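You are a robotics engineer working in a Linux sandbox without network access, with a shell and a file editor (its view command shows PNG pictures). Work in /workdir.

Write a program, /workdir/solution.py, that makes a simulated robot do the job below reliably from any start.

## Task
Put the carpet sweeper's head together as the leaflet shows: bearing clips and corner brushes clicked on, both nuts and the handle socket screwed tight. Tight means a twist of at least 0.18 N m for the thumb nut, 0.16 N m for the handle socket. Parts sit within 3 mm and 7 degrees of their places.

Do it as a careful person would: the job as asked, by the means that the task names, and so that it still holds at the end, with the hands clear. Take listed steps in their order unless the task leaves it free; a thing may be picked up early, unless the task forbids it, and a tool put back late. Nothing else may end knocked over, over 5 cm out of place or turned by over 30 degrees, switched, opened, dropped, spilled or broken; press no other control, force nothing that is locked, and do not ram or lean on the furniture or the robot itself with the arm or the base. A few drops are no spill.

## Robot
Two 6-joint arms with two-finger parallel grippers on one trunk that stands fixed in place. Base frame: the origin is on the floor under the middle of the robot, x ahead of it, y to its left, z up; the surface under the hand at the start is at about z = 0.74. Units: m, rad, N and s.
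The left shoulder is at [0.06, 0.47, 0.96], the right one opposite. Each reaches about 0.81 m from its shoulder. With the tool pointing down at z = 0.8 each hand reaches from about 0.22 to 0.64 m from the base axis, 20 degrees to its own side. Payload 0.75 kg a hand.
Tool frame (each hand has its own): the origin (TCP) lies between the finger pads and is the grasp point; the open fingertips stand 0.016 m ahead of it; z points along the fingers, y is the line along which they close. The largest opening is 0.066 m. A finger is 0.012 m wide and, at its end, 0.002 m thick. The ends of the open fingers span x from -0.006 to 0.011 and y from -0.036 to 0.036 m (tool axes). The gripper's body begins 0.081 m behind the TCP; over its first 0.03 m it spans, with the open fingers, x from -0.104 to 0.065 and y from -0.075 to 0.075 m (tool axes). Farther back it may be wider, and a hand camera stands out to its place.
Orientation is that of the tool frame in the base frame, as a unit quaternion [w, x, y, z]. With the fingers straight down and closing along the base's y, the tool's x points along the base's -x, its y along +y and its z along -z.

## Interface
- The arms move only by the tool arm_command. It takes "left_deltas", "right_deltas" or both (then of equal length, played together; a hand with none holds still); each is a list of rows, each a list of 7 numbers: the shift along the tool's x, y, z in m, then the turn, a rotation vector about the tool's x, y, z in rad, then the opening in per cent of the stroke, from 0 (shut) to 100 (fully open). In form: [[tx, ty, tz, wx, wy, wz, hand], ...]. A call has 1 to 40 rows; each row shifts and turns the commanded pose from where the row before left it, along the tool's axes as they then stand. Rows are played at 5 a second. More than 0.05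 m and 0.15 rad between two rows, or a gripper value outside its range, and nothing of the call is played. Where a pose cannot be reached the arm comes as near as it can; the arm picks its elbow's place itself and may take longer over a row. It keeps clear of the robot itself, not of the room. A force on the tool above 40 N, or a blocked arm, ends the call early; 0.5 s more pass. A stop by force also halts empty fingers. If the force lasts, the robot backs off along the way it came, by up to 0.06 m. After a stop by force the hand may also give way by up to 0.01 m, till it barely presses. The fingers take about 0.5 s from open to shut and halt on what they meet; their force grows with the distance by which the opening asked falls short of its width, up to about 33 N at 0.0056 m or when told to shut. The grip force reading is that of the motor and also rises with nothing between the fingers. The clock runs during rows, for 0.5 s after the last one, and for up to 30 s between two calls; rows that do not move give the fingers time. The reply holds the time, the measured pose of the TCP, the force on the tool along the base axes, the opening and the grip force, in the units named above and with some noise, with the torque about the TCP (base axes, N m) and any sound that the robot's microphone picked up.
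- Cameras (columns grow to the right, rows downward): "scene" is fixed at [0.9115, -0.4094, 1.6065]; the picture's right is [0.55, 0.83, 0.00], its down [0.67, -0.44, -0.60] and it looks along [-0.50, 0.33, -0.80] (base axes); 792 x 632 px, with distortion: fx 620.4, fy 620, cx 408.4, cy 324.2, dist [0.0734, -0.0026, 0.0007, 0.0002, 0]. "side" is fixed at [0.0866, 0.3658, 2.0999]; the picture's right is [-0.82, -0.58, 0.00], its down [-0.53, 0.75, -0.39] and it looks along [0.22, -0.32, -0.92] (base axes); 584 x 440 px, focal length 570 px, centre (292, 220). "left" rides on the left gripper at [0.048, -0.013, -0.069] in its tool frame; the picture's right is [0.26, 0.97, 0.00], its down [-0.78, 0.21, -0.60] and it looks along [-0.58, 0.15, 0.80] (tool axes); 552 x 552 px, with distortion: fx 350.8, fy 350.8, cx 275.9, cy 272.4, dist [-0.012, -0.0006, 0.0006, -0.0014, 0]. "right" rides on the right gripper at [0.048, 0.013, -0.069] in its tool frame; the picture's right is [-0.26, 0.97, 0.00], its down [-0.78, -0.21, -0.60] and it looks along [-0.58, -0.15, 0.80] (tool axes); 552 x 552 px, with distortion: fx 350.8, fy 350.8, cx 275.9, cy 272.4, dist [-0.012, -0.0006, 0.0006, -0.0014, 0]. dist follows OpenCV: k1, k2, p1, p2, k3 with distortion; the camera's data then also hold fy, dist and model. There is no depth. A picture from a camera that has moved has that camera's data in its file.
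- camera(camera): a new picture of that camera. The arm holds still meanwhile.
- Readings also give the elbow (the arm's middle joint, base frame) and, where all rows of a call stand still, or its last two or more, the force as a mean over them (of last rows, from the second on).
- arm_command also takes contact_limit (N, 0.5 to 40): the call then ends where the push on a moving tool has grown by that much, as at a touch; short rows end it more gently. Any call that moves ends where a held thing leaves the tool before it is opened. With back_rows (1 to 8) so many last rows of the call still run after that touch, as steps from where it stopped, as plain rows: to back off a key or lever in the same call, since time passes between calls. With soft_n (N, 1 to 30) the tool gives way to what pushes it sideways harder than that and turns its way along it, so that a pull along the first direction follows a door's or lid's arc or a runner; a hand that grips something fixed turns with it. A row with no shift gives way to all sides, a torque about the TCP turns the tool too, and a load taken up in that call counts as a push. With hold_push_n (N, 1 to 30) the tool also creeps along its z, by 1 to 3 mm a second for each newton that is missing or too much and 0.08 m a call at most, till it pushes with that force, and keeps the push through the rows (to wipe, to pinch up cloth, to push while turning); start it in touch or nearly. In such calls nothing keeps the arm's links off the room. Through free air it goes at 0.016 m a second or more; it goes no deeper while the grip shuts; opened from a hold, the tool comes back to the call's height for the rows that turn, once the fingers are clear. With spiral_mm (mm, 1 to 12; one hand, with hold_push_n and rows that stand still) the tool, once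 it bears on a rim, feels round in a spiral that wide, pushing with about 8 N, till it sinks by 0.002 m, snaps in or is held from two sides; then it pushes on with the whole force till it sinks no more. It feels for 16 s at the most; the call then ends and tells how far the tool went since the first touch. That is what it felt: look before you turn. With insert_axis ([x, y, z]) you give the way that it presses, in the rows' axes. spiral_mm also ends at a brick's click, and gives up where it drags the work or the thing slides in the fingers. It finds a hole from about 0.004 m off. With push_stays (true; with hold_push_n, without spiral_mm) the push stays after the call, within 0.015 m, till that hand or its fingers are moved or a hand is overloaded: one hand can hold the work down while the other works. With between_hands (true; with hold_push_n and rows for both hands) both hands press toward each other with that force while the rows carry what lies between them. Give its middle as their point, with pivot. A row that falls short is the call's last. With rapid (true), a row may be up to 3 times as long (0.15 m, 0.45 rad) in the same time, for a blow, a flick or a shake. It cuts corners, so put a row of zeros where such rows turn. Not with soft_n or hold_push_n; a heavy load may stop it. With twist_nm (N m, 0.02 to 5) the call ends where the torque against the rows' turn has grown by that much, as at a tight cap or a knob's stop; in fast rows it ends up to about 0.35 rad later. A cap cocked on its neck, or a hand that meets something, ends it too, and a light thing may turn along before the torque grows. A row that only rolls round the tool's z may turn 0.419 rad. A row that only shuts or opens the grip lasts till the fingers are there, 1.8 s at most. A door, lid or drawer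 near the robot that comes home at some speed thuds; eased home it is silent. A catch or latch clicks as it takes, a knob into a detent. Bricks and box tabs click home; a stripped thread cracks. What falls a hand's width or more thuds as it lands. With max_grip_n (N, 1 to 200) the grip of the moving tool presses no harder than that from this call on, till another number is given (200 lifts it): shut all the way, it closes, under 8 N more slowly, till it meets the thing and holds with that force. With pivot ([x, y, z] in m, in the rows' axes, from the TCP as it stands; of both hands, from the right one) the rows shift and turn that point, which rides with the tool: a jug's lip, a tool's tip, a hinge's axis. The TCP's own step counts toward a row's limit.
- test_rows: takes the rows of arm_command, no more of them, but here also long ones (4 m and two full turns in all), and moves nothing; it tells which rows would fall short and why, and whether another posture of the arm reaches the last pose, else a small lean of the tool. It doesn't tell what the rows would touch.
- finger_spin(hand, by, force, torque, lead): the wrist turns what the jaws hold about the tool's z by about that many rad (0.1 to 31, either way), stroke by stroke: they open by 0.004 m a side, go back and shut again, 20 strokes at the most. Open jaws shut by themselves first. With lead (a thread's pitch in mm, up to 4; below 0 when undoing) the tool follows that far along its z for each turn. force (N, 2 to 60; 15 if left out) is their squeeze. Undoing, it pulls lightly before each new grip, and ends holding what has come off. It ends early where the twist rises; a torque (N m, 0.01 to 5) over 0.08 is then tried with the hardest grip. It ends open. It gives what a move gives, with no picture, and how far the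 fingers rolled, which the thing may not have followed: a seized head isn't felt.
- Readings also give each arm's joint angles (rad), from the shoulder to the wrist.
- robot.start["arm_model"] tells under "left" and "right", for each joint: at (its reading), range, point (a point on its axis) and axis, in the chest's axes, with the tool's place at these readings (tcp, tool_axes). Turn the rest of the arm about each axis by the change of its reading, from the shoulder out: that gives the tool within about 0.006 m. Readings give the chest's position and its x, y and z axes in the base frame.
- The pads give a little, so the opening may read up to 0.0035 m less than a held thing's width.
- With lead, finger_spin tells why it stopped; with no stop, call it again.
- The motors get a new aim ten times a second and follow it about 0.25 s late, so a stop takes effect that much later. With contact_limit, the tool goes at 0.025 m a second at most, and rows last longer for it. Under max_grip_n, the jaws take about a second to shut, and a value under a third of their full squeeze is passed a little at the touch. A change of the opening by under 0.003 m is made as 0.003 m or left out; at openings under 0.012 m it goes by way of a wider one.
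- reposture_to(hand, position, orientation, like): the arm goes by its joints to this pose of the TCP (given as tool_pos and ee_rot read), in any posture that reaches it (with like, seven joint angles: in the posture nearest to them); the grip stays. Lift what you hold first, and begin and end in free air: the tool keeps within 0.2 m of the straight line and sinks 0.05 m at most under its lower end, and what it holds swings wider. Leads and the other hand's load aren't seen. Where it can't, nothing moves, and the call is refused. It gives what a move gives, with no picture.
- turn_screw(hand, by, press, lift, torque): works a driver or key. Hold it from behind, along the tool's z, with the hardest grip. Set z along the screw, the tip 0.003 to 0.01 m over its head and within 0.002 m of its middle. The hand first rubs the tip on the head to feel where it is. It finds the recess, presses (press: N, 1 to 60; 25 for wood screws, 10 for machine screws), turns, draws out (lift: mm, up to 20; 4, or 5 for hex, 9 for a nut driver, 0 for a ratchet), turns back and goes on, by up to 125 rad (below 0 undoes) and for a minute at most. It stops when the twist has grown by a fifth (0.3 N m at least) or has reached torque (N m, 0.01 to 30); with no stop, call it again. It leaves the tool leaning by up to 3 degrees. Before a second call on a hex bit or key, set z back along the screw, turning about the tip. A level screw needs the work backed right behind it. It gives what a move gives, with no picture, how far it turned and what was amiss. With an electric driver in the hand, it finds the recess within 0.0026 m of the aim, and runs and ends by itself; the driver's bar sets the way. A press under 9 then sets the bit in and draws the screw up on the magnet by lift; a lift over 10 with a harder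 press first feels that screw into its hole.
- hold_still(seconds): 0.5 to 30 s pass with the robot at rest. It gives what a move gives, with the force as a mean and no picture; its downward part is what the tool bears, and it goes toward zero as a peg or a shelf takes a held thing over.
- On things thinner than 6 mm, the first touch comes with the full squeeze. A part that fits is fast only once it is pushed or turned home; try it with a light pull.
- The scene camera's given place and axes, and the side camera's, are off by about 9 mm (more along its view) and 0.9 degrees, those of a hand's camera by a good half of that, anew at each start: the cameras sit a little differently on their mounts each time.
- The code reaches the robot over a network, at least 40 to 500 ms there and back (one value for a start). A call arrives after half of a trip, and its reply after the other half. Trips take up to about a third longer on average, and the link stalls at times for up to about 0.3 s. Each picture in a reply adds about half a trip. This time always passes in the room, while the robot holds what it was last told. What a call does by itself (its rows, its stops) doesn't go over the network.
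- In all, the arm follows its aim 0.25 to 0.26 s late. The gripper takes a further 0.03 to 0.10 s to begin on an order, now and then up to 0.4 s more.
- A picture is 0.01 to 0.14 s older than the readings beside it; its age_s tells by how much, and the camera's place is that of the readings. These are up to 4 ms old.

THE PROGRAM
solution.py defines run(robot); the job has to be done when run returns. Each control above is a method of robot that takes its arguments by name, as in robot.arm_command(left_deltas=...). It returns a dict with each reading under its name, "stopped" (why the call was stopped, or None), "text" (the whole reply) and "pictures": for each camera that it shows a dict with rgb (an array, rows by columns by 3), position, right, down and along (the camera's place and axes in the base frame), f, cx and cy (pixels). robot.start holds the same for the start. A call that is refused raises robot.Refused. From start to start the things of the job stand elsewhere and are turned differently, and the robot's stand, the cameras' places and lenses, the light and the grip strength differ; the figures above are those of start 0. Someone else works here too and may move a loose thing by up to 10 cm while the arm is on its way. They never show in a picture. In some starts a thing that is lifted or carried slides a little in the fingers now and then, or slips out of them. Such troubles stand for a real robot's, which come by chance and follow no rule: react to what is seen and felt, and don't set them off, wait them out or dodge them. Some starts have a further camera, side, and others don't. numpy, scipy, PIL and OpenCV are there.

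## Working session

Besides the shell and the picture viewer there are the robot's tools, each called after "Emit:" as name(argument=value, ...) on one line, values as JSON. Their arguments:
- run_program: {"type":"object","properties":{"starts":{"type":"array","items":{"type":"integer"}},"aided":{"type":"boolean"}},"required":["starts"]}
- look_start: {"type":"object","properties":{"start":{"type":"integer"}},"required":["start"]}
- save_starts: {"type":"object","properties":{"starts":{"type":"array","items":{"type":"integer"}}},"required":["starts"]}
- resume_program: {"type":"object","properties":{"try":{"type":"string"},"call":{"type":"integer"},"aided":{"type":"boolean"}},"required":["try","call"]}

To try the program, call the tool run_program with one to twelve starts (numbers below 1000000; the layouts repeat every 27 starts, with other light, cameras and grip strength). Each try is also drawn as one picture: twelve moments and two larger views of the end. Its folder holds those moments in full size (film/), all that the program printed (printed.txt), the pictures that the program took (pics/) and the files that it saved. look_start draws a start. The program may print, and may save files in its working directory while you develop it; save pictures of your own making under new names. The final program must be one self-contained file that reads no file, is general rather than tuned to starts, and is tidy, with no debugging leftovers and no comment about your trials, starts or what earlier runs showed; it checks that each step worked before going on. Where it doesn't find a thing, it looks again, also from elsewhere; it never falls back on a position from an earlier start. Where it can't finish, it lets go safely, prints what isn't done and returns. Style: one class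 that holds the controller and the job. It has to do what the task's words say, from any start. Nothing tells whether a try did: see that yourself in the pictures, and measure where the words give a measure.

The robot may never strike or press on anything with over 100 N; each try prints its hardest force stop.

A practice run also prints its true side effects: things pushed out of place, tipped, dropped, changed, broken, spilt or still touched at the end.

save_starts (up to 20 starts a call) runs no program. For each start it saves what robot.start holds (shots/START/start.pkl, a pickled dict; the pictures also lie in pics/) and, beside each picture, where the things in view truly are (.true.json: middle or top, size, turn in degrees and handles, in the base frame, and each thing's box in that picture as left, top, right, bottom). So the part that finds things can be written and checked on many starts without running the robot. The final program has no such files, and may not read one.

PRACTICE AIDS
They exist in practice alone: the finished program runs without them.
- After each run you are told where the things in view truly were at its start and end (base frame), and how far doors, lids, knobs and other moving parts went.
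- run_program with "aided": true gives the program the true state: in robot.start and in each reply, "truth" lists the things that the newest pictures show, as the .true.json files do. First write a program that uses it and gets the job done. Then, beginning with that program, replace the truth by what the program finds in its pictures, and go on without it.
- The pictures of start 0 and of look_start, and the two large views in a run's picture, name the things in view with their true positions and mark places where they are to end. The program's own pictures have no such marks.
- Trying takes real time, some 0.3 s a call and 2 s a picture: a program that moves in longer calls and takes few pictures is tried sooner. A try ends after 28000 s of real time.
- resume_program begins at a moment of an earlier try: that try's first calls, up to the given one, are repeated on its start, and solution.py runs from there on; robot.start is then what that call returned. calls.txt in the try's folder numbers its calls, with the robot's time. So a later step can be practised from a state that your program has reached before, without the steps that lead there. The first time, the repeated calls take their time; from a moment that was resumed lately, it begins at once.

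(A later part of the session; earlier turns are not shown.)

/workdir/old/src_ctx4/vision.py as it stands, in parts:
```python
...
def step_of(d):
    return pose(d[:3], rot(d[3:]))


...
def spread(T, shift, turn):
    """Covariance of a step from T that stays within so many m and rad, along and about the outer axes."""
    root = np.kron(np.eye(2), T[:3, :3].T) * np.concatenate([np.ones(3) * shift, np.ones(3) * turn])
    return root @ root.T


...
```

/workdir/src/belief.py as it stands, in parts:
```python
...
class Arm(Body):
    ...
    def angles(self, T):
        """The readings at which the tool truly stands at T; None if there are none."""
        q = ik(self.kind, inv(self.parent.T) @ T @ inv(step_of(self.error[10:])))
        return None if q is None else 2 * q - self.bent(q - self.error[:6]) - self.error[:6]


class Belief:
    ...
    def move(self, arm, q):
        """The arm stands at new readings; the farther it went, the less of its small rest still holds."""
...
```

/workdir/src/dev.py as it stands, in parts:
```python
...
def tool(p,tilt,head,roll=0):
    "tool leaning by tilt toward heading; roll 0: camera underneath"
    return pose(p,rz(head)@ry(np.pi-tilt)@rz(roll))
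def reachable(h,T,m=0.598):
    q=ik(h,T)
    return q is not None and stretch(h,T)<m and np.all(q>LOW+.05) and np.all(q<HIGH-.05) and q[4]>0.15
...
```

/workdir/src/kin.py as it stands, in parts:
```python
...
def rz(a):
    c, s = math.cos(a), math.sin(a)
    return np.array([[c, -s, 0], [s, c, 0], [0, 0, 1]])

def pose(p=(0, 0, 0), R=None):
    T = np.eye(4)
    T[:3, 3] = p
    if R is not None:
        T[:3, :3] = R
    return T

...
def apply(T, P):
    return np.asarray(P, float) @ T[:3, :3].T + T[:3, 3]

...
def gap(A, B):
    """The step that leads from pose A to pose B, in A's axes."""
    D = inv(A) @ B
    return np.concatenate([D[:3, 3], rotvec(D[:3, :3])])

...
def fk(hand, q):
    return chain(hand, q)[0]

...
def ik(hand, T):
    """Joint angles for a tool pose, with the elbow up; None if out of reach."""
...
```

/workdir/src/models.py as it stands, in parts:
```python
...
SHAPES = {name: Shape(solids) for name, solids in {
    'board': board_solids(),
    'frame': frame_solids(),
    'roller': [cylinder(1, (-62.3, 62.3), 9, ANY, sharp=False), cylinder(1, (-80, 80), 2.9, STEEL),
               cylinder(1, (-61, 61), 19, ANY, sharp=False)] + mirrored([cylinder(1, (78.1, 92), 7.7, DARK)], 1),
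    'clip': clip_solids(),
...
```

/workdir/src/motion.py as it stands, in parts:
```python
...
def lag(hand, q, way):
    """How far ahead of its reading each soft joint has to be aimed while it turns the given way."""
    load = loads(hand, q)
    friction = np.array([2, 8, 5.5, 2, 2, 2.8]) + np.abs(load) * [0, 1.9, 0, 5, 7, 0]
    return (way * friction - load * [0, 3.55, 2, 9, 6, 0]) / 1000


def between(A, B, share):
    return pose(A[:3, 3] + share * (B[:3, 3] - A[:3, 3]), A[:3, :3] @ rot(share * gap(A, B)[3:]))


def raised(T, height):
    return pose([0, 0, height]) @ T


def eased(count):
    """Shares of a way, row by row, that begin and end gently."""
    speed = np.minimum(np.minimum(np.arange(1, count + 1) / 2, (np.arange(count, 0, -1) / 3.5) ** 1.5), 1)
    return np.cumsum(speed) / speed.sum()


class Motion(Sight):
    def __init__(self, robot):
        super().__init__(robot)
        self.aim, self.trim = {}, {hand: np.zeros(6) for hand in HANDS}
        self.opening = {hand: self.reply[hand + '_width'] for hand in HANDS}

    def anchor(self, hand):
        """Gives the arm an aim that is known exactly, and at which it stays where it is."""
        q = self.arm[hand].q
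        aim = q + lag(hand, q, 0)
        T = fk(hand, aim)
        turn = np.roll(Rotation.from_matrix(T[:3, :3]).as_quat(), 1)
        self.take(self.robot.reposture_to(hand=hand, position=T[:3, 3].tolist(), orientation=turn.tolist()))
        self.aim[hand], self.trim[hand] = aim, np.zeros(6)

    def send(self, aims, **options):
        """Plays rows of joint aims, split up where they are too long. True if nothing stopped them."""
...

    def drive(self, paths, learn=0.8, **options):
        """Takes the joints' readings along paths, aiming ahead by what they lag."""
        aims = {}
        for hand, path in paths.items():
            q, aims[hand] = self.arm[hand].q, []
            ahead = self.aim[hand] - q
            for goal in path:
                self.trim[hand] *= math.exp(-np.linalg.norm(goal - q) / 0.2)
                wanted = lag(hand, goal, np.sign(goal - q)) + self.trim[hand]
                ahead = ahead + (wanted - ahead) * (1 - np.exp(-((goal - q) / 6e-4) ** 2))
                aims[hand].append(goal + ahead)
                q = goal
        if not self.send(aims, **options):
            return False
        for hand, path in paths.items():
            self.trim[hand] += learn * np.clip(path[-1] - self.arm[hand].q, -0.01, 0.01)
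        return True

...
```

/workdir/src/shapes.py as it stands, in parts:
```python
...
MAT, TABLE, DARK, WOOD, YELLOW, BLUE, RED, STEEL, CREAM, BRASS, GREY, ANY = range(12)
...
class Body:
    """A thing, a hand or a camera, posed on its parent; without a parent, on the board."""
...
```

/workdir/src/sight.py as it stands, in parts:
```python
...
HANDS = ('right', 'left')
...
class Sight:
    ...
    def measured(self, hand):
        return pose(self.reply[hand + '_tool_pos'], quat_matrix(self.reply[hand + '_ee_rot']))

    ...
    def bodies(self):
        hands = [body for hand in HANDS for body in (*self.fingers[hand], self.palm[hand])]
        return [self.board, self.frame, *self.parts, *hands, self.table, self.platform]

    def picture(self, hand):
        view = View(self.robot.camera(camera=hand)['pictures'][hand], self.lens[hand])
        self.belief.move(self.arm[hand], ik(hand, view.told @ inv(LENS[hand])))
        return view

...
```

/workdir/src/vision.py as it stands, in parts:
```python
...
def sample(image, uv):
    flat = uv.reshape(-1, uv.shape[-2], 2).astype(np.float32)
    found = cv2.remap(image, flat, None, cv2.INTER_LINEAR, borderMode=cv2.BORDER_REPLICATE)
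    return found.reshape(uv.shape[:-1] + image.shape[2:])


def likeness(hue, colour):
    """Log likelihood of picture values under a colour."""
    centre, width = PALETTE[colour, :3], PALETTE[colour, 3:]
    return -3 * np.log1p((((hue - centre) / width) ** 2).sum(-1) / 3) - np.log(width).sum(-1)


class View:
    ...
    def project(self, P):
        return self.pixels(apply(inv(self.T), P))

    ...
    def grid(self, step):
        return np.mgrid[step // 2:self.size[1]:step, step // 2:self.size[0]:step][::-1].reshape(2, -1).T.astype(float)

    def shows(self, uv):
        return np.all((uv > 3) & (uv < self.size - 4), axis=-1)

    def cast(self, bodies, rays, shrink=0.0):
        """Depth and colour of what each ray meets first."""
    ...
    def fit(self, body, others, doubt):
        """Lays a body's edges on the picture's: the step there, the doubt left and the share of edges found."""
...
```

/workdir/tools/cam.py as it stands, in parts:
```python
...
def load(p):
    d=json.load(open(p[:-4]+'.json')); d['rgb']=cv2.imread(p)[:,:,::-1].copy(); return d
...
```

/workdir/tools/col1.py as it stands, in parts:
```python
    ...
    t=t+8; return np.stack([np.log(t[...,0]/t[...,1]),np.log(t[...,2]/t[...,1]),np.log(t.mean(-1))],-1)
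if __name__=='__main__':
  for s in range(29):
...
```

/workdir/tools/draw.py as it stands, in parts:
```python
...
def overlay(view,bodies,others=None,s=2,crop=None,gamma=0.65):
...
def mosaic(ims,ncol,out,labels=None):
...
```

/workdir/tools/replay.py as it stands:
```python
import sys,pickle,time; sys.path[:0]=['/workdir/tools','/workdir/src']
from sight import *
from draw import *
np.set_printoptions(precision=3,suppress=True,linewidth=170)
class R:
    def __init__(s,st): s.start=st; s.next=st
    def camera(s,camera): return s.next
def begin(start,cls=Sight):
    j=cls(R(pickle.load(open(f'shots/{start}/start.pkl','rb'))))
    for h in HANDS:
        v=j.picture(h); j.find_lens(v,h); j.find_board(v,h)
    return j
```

```bash
cd /workdir; python3 - <<'E'
s=open('src/motion.py').read()
a=s.index("    def drive(")
s=s[:a]+'''    def standing(self, hand):
        """The joint readings, but for the small wobble of the tool about its point."""
        return ik(hand, pose(self.measured(hand)[:3, 3], fk(hand, self.goal[hand])[:3, :3]))

    def drive(self, paths, learn=0.8, **options):
        """Takes the joints' readings along paths, aiming ahead by what they lag."""
        aims = {}
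        for hand, path in paths.items():
            q, aims[hand] = self.standing(hand), []
            for goal in path:
                self.trim[hand] *= math.exp(-np.linalg.norm(goal - q) / 0.3)
                self.way[hand] += (np.sign(goal - q) * self.K - self.way[hand]) * (1 - np.exp(-np.abs(goal - q) / self.L))
                aims[hand].append(goal + lag(hand, goal, self.way[hand]) + self.trim[hand])
                q = self.goal[hand] = goal
        if not self.send(aims, **options):
            return False
        for hand, path in paths.items():
            self.trim[hand] += learn * np.clip(path[-1] - self.standing(hand), -0.01, 0.01)
        return True

    def line(self, hand, T, step=0.02):
        """Joint path along a straight line to T."""
        start, end = fk(hand, self.standing(hand)), fk(hand, self.arm[hand].angles(T))
        size = np.linalg.norm(gap(start, end).reshape(2, 3), axis=1) / [step, 6 * step]
        count = int(size.max() + min(2.5, 1.5 * size.max())) + 1
        return [ik(hand, between(start, end, share)) for share in eased(count)]
'''
s=s.replace("self.aim[hand], self.trim[hand] = aim, np.zeros(6)","self.aim[hand], self.goal[hand], self.way[hand], self.trim[hand] = aim, q, np.zeros(6), np.zeros(6)")
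s=s.replace("self.aim, self.trim = {}, {hand: np.zeros(6) for hand in HANDS}","self.aim, self.goal, self.way, self.trim = {}, {}, {}, {}")
open('src/motion.py','w').write(s)
E
cat > solution.py <<'E'
import sys,pickle; sys.path[:0]=['/workdir/src']
from motion import *
from dev import tool,reachable
def run(robot):
    j=Motion(robot); h='right'; j.base.local=np.eye(4); j.anchor(h); arm=j.arm[h]; out=[]
    for K,L,g in (([1,1,1,1,1,1],.001,.8),([.5,1,.8,0,.8,0],.002,.8),([0,1,.8,0,0,0],.003,1.),([.6,1,.8,0,.8,0],.002,.5)):
      rng=np.random.default_rng(1); j.K=np.array(K); j.L=L
      for i in range(10):
        while True:
            T=tool([rng.uniform(.35,.56),-rng.uniform(.08,.4),.88],0,0)@pose(R=rz(rng.uniform(-1.5,1.5)))
            if reachable(h,raised(T,.05),.59): break
        q0,q1=arm.q,arm.angles(raised(T,.05)); n=int(np.abs((q1-q0)/[.08,.08,.08,.1,.1,.13]).max())+3
        j.drive({h:[q0+(q1-q0)*s for s in eased(n)]},learn=.3); row=[gap(raised(T,.05),arm.T)]
        for z,st in((.02,.012),(.012,.004),(.008,.003),(.005,.002),(.003,.002),(.001,.002),(0,.002),(0,.002),(0,.002)):
            j.drive({h:j.line(h,raised(T,z),st)},learn=g); row.append(gap(raised(T,z),arm.T))
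        out.append(row)
    pickle.dump(out,open('out.pkl','wb'))
E
```

```text
(no output)
```

Emit:
run_program(starts=[5], aided=true)

```text
start 5: the program ran to its end; ended at 641 s after 401 calls; force stops 0; side effects: none; picture: runs/014_start5/film.png
truly, at the start (base frame, m): brush roller middle [0.62, -0.335, 0.773], turned 0.0 degrees; sweeper wheel middle [0.529, -0.245, 0.773], turned 0.0 degrees; sweeper wheel middle [0.529, -0.303, 0.773], turned 0.0 degrees; fluff pan middle [0.309, 0.149, 0.769], turned -92.0 degrees; brush comb middle [0.415, 0.135, 0.771], turned -90.0 degrees; sweeper wheel middle [0.529, -0.361, 0.773], turned 0.0 degrees; sweeper wheel middle [0.529, -0.419, 0.773], turned 0.0 degrees; fluff pan middle [0.352, 0.315, 0.771], turned -90.0 degrees; brush comb middle [0.355, 0.135, 0.771], turned -90.0 degrees; sweeper hood middle [0.587, 0.321, 0.772], turned -174.0 degrees; handle yoke middle [0.415, -0.085, 0.775], turned 0.0 degrees; bearing clip middle [0.409, -0.209, 0.752], turned 33.0 degrees; corner brush middle [0.362, -0.227, 0.759], turned -111.0 degrees; thumb nut middle [0.424, 0.035, 0.755], turned -90.0 degrees; bearing clip middle [0.59, -0.216, 0.752], turned -69.0 degrees; corner brush middle [0.336, -0.15, 0.759], turned -157.0 degrees
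truly, at the end (base frame, m): brush roller middle [0.62, -0.335, 0.773], turned 0.0 degrees; sweeper wheel middle [0.529, -0.245, 0.773], turned 0.0 degrees; sweeper wheel middle [0.529, -0.303, 0.773], turned 0.0 degrees; fluff pan middle [0.309, 0.149, 0.769], turned -92.0 degrees; brush comb middle [0.415, 0.135, 0.771], turned -90.0 degrees; sweeper wheel middle [0.529, -0.361, 0.773], turned 0.0 degrees; sweeper wheel middle [0.529, -0.419, 0.773], turned 0.0 degrees; fluff pan middle [0.352, 0.315, 0.771], turned -90.0 degrees; brush comb middle [0.355, 0.135, 0.771], turned -90.0 degrees; sweeper hood middle [0.587, 0.321, 0.772], turned -174.0 degrees; handle yoke middle [0.415, -0.085, 0.775], turned 0.0 degrees; bearing clip middle [0.409, -0.209, 0.752], turned 33.0 degrees; corner brush middle [0.362, -0.227, 0.759], turned -111.0 degrees; thumb nut middle [0.424, 0.035, 0.755], turned -90.0 degrees; bearing clip middle [0.59, -0.216, 0.752], turned -69.0 degrees; corner brush middle [0.336, -0.15, 0.759], turned -157.0 degrees
```

```bash
cd /workdir; python3 - <<'E'
import pickle,numpy as np
np.set_printoptions(precision=2,suppress=True,linewidth=170)
O=np.array(pickle.load(open('runs/014_start5/out.pkl','rb')))*1e3
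for o in O.reshape(4,10,10,6):
    print('lat',np.sqrt((o[:,:,:2]**2).sum(2).mean(0))); print('  z',np.sqrt((o[:,:,2]**2).mean(0)),'rot',np.sqrt((o[:,2:,3:]**2).mean((0,1))))
print(np.linalg.norm(O[10:20,:,:2],axis=2))
E
```

```text
lat [1.25 0.81 0.68 0.83 0.61 0.71 0.53 0.71 0.62 0.61]
  z [1.02 0.78 0.58 0.75 0.63 0.62 0.55 0.41 0.76 0.62] rot [2.99 3.49 1.72]
lat [1.52 0.88 0.82 1.   0.82 0.68 0.74 0.74 0.74 0.63]
  z [1.2  0.61 0.67 1.17 0.66 0.58 0.99 0.63 0.79 0.84] rot [2.68 3.05 2.64]
lat [2.13 2.2  1.33 0.81 0.97 0.61 0.6  0.95 0.94 0.7 ]
  z [1.73 0.61 1.62 1.38 1.43 1.13 0.7  1.03 1.03 1.26] rot [6.39 5.57 2.75]
lat [2.82 2.12 1.54 1.17 0.83 1.03 0.93 0.94 0.76 0.7 ]
  z [1.09 0.67 0.92 0.75 0.64 1.49 1.02 0.61 0.89 1.01] rot [3.28 3.03 3.34]
[[1.06 0.99 0.68 0.05 0.92 0.86 0.28 0.44 0.67 0.5 ]
 [1.86 0.46 1.11 1.54 0.92 0.14 1.01 0.58 0.05 0.83]
 [1.52 1.32 0.25 0.39 0.21 0.38 0.64 0.84 0.9  1.14]
 [1.38 0.38 0.49 0.3  0.36 0.11 0.25 0.49 0.74 0.51]
 [0.95 0.29 0.94 1.88 1.02 0.75 0.91 0.91 0.65 0.42]
 [1.54 1.07 0.99 0.24 0.74 1.16 0.55 0.33 0.53 0.54]
 [0.35 0.7  0.26 0.88 0.69 0.27 0.57 0.29 0.84 0.46]
 [1.13 1.42 1.25 1.   0.85 1.04 0.84 0.91 0.44 0.57]
 [1.66 0.87 0.75 0.78 0.97 0.8  0.89 1.37 1.29 0.37]
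 [2.61 0.3  0.8  1.16 1.11 0.03 1.01 0.49 0.64 0.59]]
```

```bash
cd /workdir; python3 - <<'E'
s=open('src/motion.py').read()
s=s.replace("(np.sign(goal - q) * self.K - self.way[hand]) * (1 - np.exp(-np.abs(goal - q) / self.L))","(np.sign(goal - q) - self.way[hand]) * (1 - np.exp(-np.abs(goal - q) / 0.001))").replace("learn=0.8","learn=0.6")
open('src/motion.py','w').write(s)
E
cat >> src/models.py <<'E'


class Kind:
    """What is known of a kind of part.

    colour: the one to look for; turns: how many turns about its z leave it the same (0: any);
    rests: its tilts about x and y when it lies on a flat top, in degrees.
    """

    def __init__(self, colour, rests):
        self.colour, self.rests = colour, rests


KINDS = {
    'roller': Kind(WOOD, [(0, 0, 180)]),
    'clip': Kind(YELLOW, [(90, 0, 360), (0, 0, 180), (180, 0, 180), (0, 90, 360)]),
    'wheel': Kind(DARK, [(0, 0, 180), (68, 0, 360)]),
    'pan': Kind(BLUE, [(0, 0, 180), (0, 94, 360)]),
    'comb': Kind(GREY, [(0, 0, 180), (0, 87, 360)]),
    'brush': Kind(CREAM, [(0, 0, 0), (180, 0, 0), (120, 0, 360)]),
    'hood': Kind(RED, [(0, 0, 180)]),
    'yoke': Kind(STEEL, [(0, 0, 180), (0, 108, 360)]),
    'nut': Kind(BRASS, [(0, 0, 0), (25, 0, 360), (50, 0, 360), (90, 0, 180)]),
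    'socket': Kind(DARK, [(90, 0, 360), (0, 0, 0), (180, 0, 0)]),
}
E
cat > src/detect.py <<'E'
from vision import *
from models import *


class Search:
    """Looks in a view for parts among what the known bodies don't explain."""

    def __init__(self, view, bodies):
        self.view, self.bodies, self.maps = view, bodies, {}
        rays = view.rays(view.grid(4))
        depth, colour = view.cast(bodies, rays)
        rows = len(range(2, view.size[1], 4))
        self.depth = depth.reshape(rows, -1)
        self.spot = (view.T[:3, 3] + rays * np.minimum(depth, 5)[:, None]).reshape(rows, -1, 3)
        self.known = likeness(view.hue, ANY) - 2
        for c in np.unique(colour):
            where = cv2.dilate((colour == c).reshape(rows, -1).astype(np.uint8), np.ones((2, 2)))
            where = cv2.resize(where, tuple(view.size), interpolation=cv2.INTER_NEAREST) > 0
            self.known[where] = np.maximum(self.known[where], likeness(view.hue[where], c))

    def odds(self, colour):
        """For each pixel, how much better this colour explains it than the known bodies do."""
        if colour not in self.maps:
            self.maps[colour] = np.clip(likeness(self.view.hue, colour) - self.known, -2, 2)
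        return self.maps[colour]

    def paint(self, kind, T, shifts=np.zeros((1, 2))):
        """How well the colours suit a part at T, moved by each of the shifts in pixels; and its area."""
        view, shape = self.view, SHAPES[kind]
        corners = view.project(apply(T, shape.corners))
        low, size = corners.min(0), np.ptp(corners, axis=0)
        uv = low + size * (np.mgrid[-3:19, -3:19].reshape(2, -1).T + 0.5) / 16
        depth, colour = view.cast([Body(kind, T, shape=shape)], view.rays(uv))
        inside = np.isfinite(depth)
        rim = (cv2.dilate(inside.reshape(22, 22).astype(np.uint8), np.ones((5, 5))).ravel() > 0) & ~inside
        at = uv + shifts[:, None]
        cell = np.clip(at // 4, 0, np.array(self.depth.shape[::-1]) - 1).astype(int)
        seen = view.shows(at) & (rim | (self.depth[cell[..., 1], cell[..., 0]] > depth - 0.015))
        worth = np.zeros(at.shape[:2])
        for c in np.unique(colour[inside]):
            k = inside & (colour == c)
            worth[:, k] = sample(self.odds(c), at[:, k])
        worth[:, rim] = -0.5 * np.maximum(sample(self.odds(KINDS[kind].colour), at[:, rim]), 0)
        area = size.prod() / 256
        return (worth * seen).sum(1) * area, inside.sum() * area

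    def seeds(self, kind, wanted, count):
        """Pixels around which there is most of the part's colour, and the spots behind them."""
        size = np.sort(SHAPES[kind].high - SHAPES[kind].low)
        scale = self.view.f[0] / np.median(self.depth) / 4
        heat = cv2.resize(np.maximum(self.odds(KINDS[kind].colour), -0.3), self.depth.shape[::-1], interpolation=cv2.INTER_AREA)
        heat = cv2.GaussianBlur(heat, (0, 0), min(0.25 * math.sqrt(size[1] * size[2]) * scale, 20))
        heat *= wanted(self.spot) & (self.spot[..., 2] < 0.1)
        for _ in range(count):
            row, column = np.unravel_index(heat.argmax(), heat.shape)
            if heat[row, column] < 0.15:
                return
            yield np.array([column, row]) * 4.0 + 2, self.spot[row, column, 2]
            cv2.circle(heat, (int(column), int(row)), int(0.55 * size[1] * scale) + 1, 0, -1)

    def find(self, kind, wanted, count=3):
        """Likely poses of such a part at the wanted spots, each after its grade, the best first."""
        view, shape, found = self.view, SHAPES[kind], []
        eye, length = view.T[:3, 3], (shape.high - shape.low).max()

        def placed(uv, R, level):
            ray = view.rays(uv[None])[0]
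            return pose(eye + ray * (level - (shape.corners @ R[2]).min() - eye[2]) / min(ray[2], -0.1), R)

        for seed, level in self.seeds(kind, wanted, count):
            guesses, level = [], -0.008 if level < -0.004 else 0 if level < 0.02 else level
            for about_x, about_y, period in KINDS[kind].rests:
                for yaw in range(0, period + 1 - (period > 0), 15 if length < 0.1 else 8):
                    R, uv = rz(math.radians(yaw)) @ rx(math.radians(about_x)) @ ry(math.radians(about_y)), seed
                    for reach in (0.36, 0.09):
                        T = placed(uv, R, level)
                        shifts = np.mgrid[-3:4, -3:4].reshape(2, -1).T / 3 * reach * length * view.f / math.dist(eye, T[:3, 3])
                        scores = self.paint(kind, T, shifts)[0]
                        uv = uv + shifts[scores.argmax()]
                    guesses.append((scores.max(), about_x, about_y, placed(uv, R, level)))
            guesses.sort(key=lambda guess: -guess[0])
            rests = {guess[1:3]: guess for guess in guesses[::-1]}
            tried = guesses[:4] + [guess for guess in rests.values() if 0.5 * guesses[0][0] < guess[0] < guesses[3:4][0][0]] if len(guesses) > 3 else guesses
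            graded = [self.grade(kind, guess[3]) for guess in tried if guess[0] > 0]
            found += [max(graded, key=lambda g: g[0])] if graded else []
        return sorted(found, key=lambda g: -g[0])

    def grade(self, kind, T):
        """Fits a part near T. Its grade sums up the edges and the colours, each from 0 to 1."""
        length = (SHAPES[kind].high - SHAPES[kind].low).max()
        doubt = spread([0.002 + 0.02 * length] * 2 + [0.001], [0.06, 0.06, 0.1], T)
        step, _, support = self.view.fit(Body(kind, T, shape=SHAPES[kind]), self.bodies, doubt)
        T = T @ step_of(step)
        score, area = self.paint(kind, T)
        return (support or 0) + score[0] / (2 * area + 1), T, support or 0, area
E
cat > tools/t_det.py <<'E'
from replay import *
from detect import *
import json
def truth(s):
    out={}
    for c in('scene','left','right','side'):
        try: L=json.load(open(f'shots/{s}/pics/000_{c}.true.json'))['things']
        except FileNotFoundError: continue
        for t in L: out[(t['name'],*t['centre'])]=t
    return list(out.values())
def off(s):
    s%=27
    return np.array([.56+.05*(s in(2,4,7,13,17,19,21,24))-.05*(s in(3,9,25)), -.025+.05*(s in(1,3,4,7,9,10,15,21,22))-.05*(s in(6,8,11)),.748])
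NAME={'clip':'bearing clip','brush':'corner brush','nut':'thumb nut','pan':'fluff pan','hood':'sweeper hood','yoke':'handle yoke','comb':'brush comb','wheel':'sweeper wheel','roller':'brush roller','socket':'-'}
if __name__=='__main__':
  ims=[];lab=[]
  for s in map(int,sys.argv[2:]):
    j=begin(s); tr=truth(s)
    j.parts=[Body(k,pose(np.array(p)/1000),shape=SHAPES[k]) for k,p in [('roller',(60,-310,25)),('comb',(-145,160,22.7)),('comb',(-205,160,22.7))]+[('wheel',(-30.5,-220-58*i,25)) for i in range(4)]]
    for h in HANDS:
        v=j.picture(h); t=time.time(); S=Search(v,j.bodies()); t1=time.time()-t
        for k in sys.argv[1].split(','):
            t=time.time(); F=S.find(k,lambda P:(P[...,0]>-.3)&(P[...,0]<.14)&(P[...,1]<.46)&(P[...,1]>-.62))
            for g,T,sup,area in F:
                d=[(np.linalg.norm(np.array(x['centre'])-off(s)-T[:3,3])*1e3,x['yaw'],x['tilt']) for x in tr if x['name']==NAME[k]]; d=min(d) if d else (999,0,0)
                print(s,h[0],k,'g %.2f sup %.2f area %d'%(g,sup,area),(T[:3,3]*1e3).round(0),'tilt %.0f'%np.degrees(np.arccos(T[2,2])),'d %.0f'%d[0],d[2],'t %.1f %.1f'%(t1,time.time()-t))
                u=v.project(T[:3,3]); r=max(22,np.sqrt(area)*.9)
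                if g>.5: ims.append(cv2.resize(overlay(v,[Body(k,T,shape=SHAPES[k])],j.bodies(),s=90/r,crop=(u[0]-r,u[1]-r,u[0]+r,u[1]+r)),(180,180))); lab.append(f'{s}{h[0]} {k} {g:.2f}')
  mosaic(ims[:54],9,'v/a.png',lab)
E
OMP_NUM_THREADS=1 python3 tools/t_det.py clip,brush,nut,socket,pan,hood,yoke 0 3
```

```text
0 r clip g 1.65 sup 0.73 area 1155 [-108. -163.    4.] tilt 88 d 1 90 t 0.1 0.7
0 r clip g 1.65 sup 0.73 area 1153 [-108. -163.    4.] tilt 88 d 1 90 t 0.1 0.7
0 r clip g 1.33 sup 0.75 area 482 [-155. -294.   11.] tilt 90 d 10 90 t 0.1 0.7
0 r brush g 0.43 sup 0.41 area 1259 [-175. -421.   14.] tilt 120 d 16 0 t 0.1 0.2
0 r brush g 0.10 sup 0.00 area 1246 [-174. -420.   14.] tilt 120 d 17 0 t 0.1 0.2
0 r nut g 1.31 sup 0.84 area 815 [-157. -297.   13.] tilt 90 d 417 50 t 0.1 0.6
0 r nut g 1.30 sup 0.50 area 1003 [-109. -164.   13.] tilt 92 d 307 50 t 0.1 0.6
0 r nut g 1.27 sup 0.47 area 1000 [-109. -164.   13.] tilt 93 d 307 50 t 0.1 0.7
0 r socket g 0.47 sup 0.33 area 3603 [-185. -424.   11.] tilt 91 d 999 0 t 0.1 0.3
0 r socket g 0.47 sup 0.33 area 3606 [-185. -424.   11.] tilt 91 d 999 0 t 0.1 0.3
0 r socket g 0.46 sup 0.32 area 3601 [-185. -424.   11.] tilt 91 d 999 0 t 0.1 0.3
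0 r yoke g 0.17 sup 0.13 area 10675 [-190. -380.   17.] tilt 1 d 323 0 t 0.1 0.6
0 l clip g 1.04 sup 0.28 area 642 [-209.   55.   14.] tilt 2 d 242 90 t 0.1 0.7
0 l clip g 0.99 sup 0.33 area 650 [-208.   49.   14.] tilt 3 d 236 90 t 0.1 0.7
0 l clip g 0.65 sup 0.24 area 436 [-247.  109.    6.] tilt 1 d 307 90 t 0.1 0.8
0 l brush g 1.01 sup 0.37 area 1210 [-143.  -76.   14.] tilt 119 d 147 0 t 0.1 0.3
0 l brush g 0.67 sup 0.15 area 1488 [-137.   -2.   11.] tilt 0 d 220 0 t 0.1 0.4
0 l brush g 0.54 sup 0.00 area 1643 [-140.  -11.   14.] tilt 120 d 211 0 t 0.1 0.4
0 l nut g 1.81 sup 0.84 area 1041 [-207.   53.   11.] tilt 17 d 69 50 t 0.1 0.8
0 l nut g 1.40 sup 0.64 area 1068 [-246.  110.   -1.] tilt 1 d 5 50 t 0.1 0.8
0 l nut g 0.95 sup 0.67 area 872 [-274.  116.    5.] tilt 91 d 28 50 t 0.1 0.8
0 l socket g 1.60 sup 0.73 area 2553 [-143.   -5.   11.] tilt 84 d 999 0 t 0.1 0.4
0 l socket g 1.60 sup 0.73 area 2548 [-143.   -5.   11.] tilt 84 d 999 0 t 0.1 0.4
0 l socket g 1.59 sup 0.72 area 2555 [-143.   -5.   11.] tilt 84 d 999 0 t 0.1 0.4
0 l pan g 1.54 sup 0.69 area 7056 [-208.  342.   22.] tilt 2 d 2 0 t 0.1 1.2
0 l pan g 1.54 sup 0.69 area 7109 [-208.  341.   22.] tilt 2 d 1 0 t 0.1 1.2
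0 l pan g 1.53 sup 0.70 area 6965 [-208.  342.   22.] tilt 3 d 3 0 t 0.1 1.2
0 l hood g 1.37 sup 0.79 area 23439 [ 10. 300.  24.] tilt 0 d 1 0 t 0.1 0.3
0 l yoke g 1.23 sup 0.66 area 7486 [-143.  -63.   17.] tilt 5 d 11 0 t 0.1 1.2
0 l yoke g 1.22 sup 0.67 area 7469 [-143.  -62.   17.] tilt 6 d 10 0 t 0.1 1.2
0 l yoke g 1.18 sup 0.63 area 7552 [-142.  -64.   17.] tilt 4 d 11 0 t 0.1 1.2
3 r clip g 1.61 sup 0.73 area 449 [ -83. -207.    4.] tilt 91 d 1 90 t 0.1 0.9
3 r clip g 1.60 sup 0.72 area 449 [ -83. -207.    4.] tilt 91 d 1 90 t 0.1 1.0
3 r clip g 1.41 sup 0.59 area 312 [  78. -184.    4.] tilt 90 d 1 90 t 0.1 1.0
3 r brush g 0.76 sup 0.25 area 1148 [-142. -112.   11.] tilt 0 d 219 0 t 0.1 0.4
3 r brush g 0.59 sup 0.09 area 1360 [-143.   -8.   11.] tilt 1 d 319 0 t 0.1 0.4
3 r brush g 0.58 sup 0.00 area 1326 [-140.   -9.   14.] tilt 120 d 319 0 t 0.1 0.4
3 r nut g 1.14 sup 0.34 area 423 [ -91. -208.   13.] tilt 87 d 268 0 t 0.1 0.7
3 r nut g 0.93 sup 0.58 area 627 [-274. -374.    5.] tilt 92 d 391 0 t 0.1 0.7
3 r nut g 0.91 sup 0.59 area 589 [-274. -449.    5.] tilt 92 d 467 0 t 0.1 0.8
3 r socket g 1.45 sup 0.56 area 2186 [-144.   -5.   11.] tilt 90 d 999 0 t 0.1 0.4
3 r socket g 1.45 sup 0.56 area 2190 [-144.   -5.   11.] tilt 90 d 999 0 t 0.1 0.4
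3 r socket g 1.27 sup 0.48 area 2081 [-144.  -35.   11.] tilt 89 d 999 0 t 0.1 0.4
3 r yoke g 1.66 sup 0.73 area 5447 [-144.  -58.   17.] tilt 8 d 10 0 t 0.1 1.1
3 r yoke g 1.65 sup 0.72 area 5433 [-144.  -58.   17.] tilt 9 d 10 0 t 0.1 1.2
3 r yoke g 1.34 sup 0.52 area 5371 [-134.  -59.   12.] tilt 119 d 19 0 t 0.1 1.2
3 l clip g 0.64 sup 0.63 area 595 [-271.  234.    3.] tilt 90 d 479 90 t 0.1 0.3
3 l brush g 0.98 sup 0.41 area 1641 [-144. -127.   14.] tilt 120 d 205 0 t 0.1 0.4
3 l brush g 0.72 sup 0.21 area 1604 [-143. -110.   11.] tilt 0 d 221 0 t 0.1 0.4
3 l brush g 0.64 sup 0.00 area 1343 [-139.   -9.   14.] tilt 120 d 319 0 t 0.1 0.4
3 l nut g 0.92 sup 0.68 area 830 [-273.  244.    5.] tilt 96 d 231 0 t 0.1 0.8
3 l nut g 0.91 sup 0.68 area 830 [-273.  246.    5.] tilt 95 d 232 0 t 0.1 0.8
3 l nut g 0.89 sup 0.70 area 909 [-274.  232.    5.] tilt 92 d 218 0 t 0.1 0.8
3 l socket g 1.62 sup 0.75 area 2184 [-144.   -4.   12.] tilt 88 d 999 0 t 0.1 0.4
3 l socket g 1.30 sup 0.47 area 2405 [-144.  -59.   12.] tilt 90 d 999 0 t 0.1 0.4
3 l socket g 1.30 sup 0.47 area 2377 [-144.  -56.   12.] tilt 91 d 999 0 t 0.1 0.4
3 l pan g 1.25 sup 0.67 area 5921 [-138.  340.   22.] tilt 2 d 1 0 t 0.1 1.0
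3 l pan g 1.24 sup 0.68 area 6291 [-138.  342.   23.] tilt 2 d 2 0 t 0.1 1.0
3 l pan g 1.06 sup 0.77 area 8051 [-209.  343.   23.] tilt 3 d 3 0 t 0.1 1.1
3 l hood g 1.35 sup 0.74 area 24573 [ 10. 300.  25.] tilt 0 d 1 0 t 0.1 0.7
3 l hood g 1.34 sup 0.74 area 24561 [ 10. 300.  25.] tilt 0 d 1 0 t 0.1 0.8
3 l hood g 0.68 sup 0.46 area 22884 [ 11. 373.  24.] tilt 4 d 73 0 t 0.1 0.8
3 l yoke g 1.75 sup 0.78 area 6503 [-144.  -61.   18.] tilt 10 d 9 0 t 0.1 1.2
3 l yoke g 1.74 sup 0.78 area 6486 [-144.  -61.   18.] tilt 9 d 9 0 t 0.1 1.2
3 l yoke g 1.73 sup 0.77 area 6462 [-144.  -61.   18.] tilt 9 d 9 0 t 0.1 1.2
```

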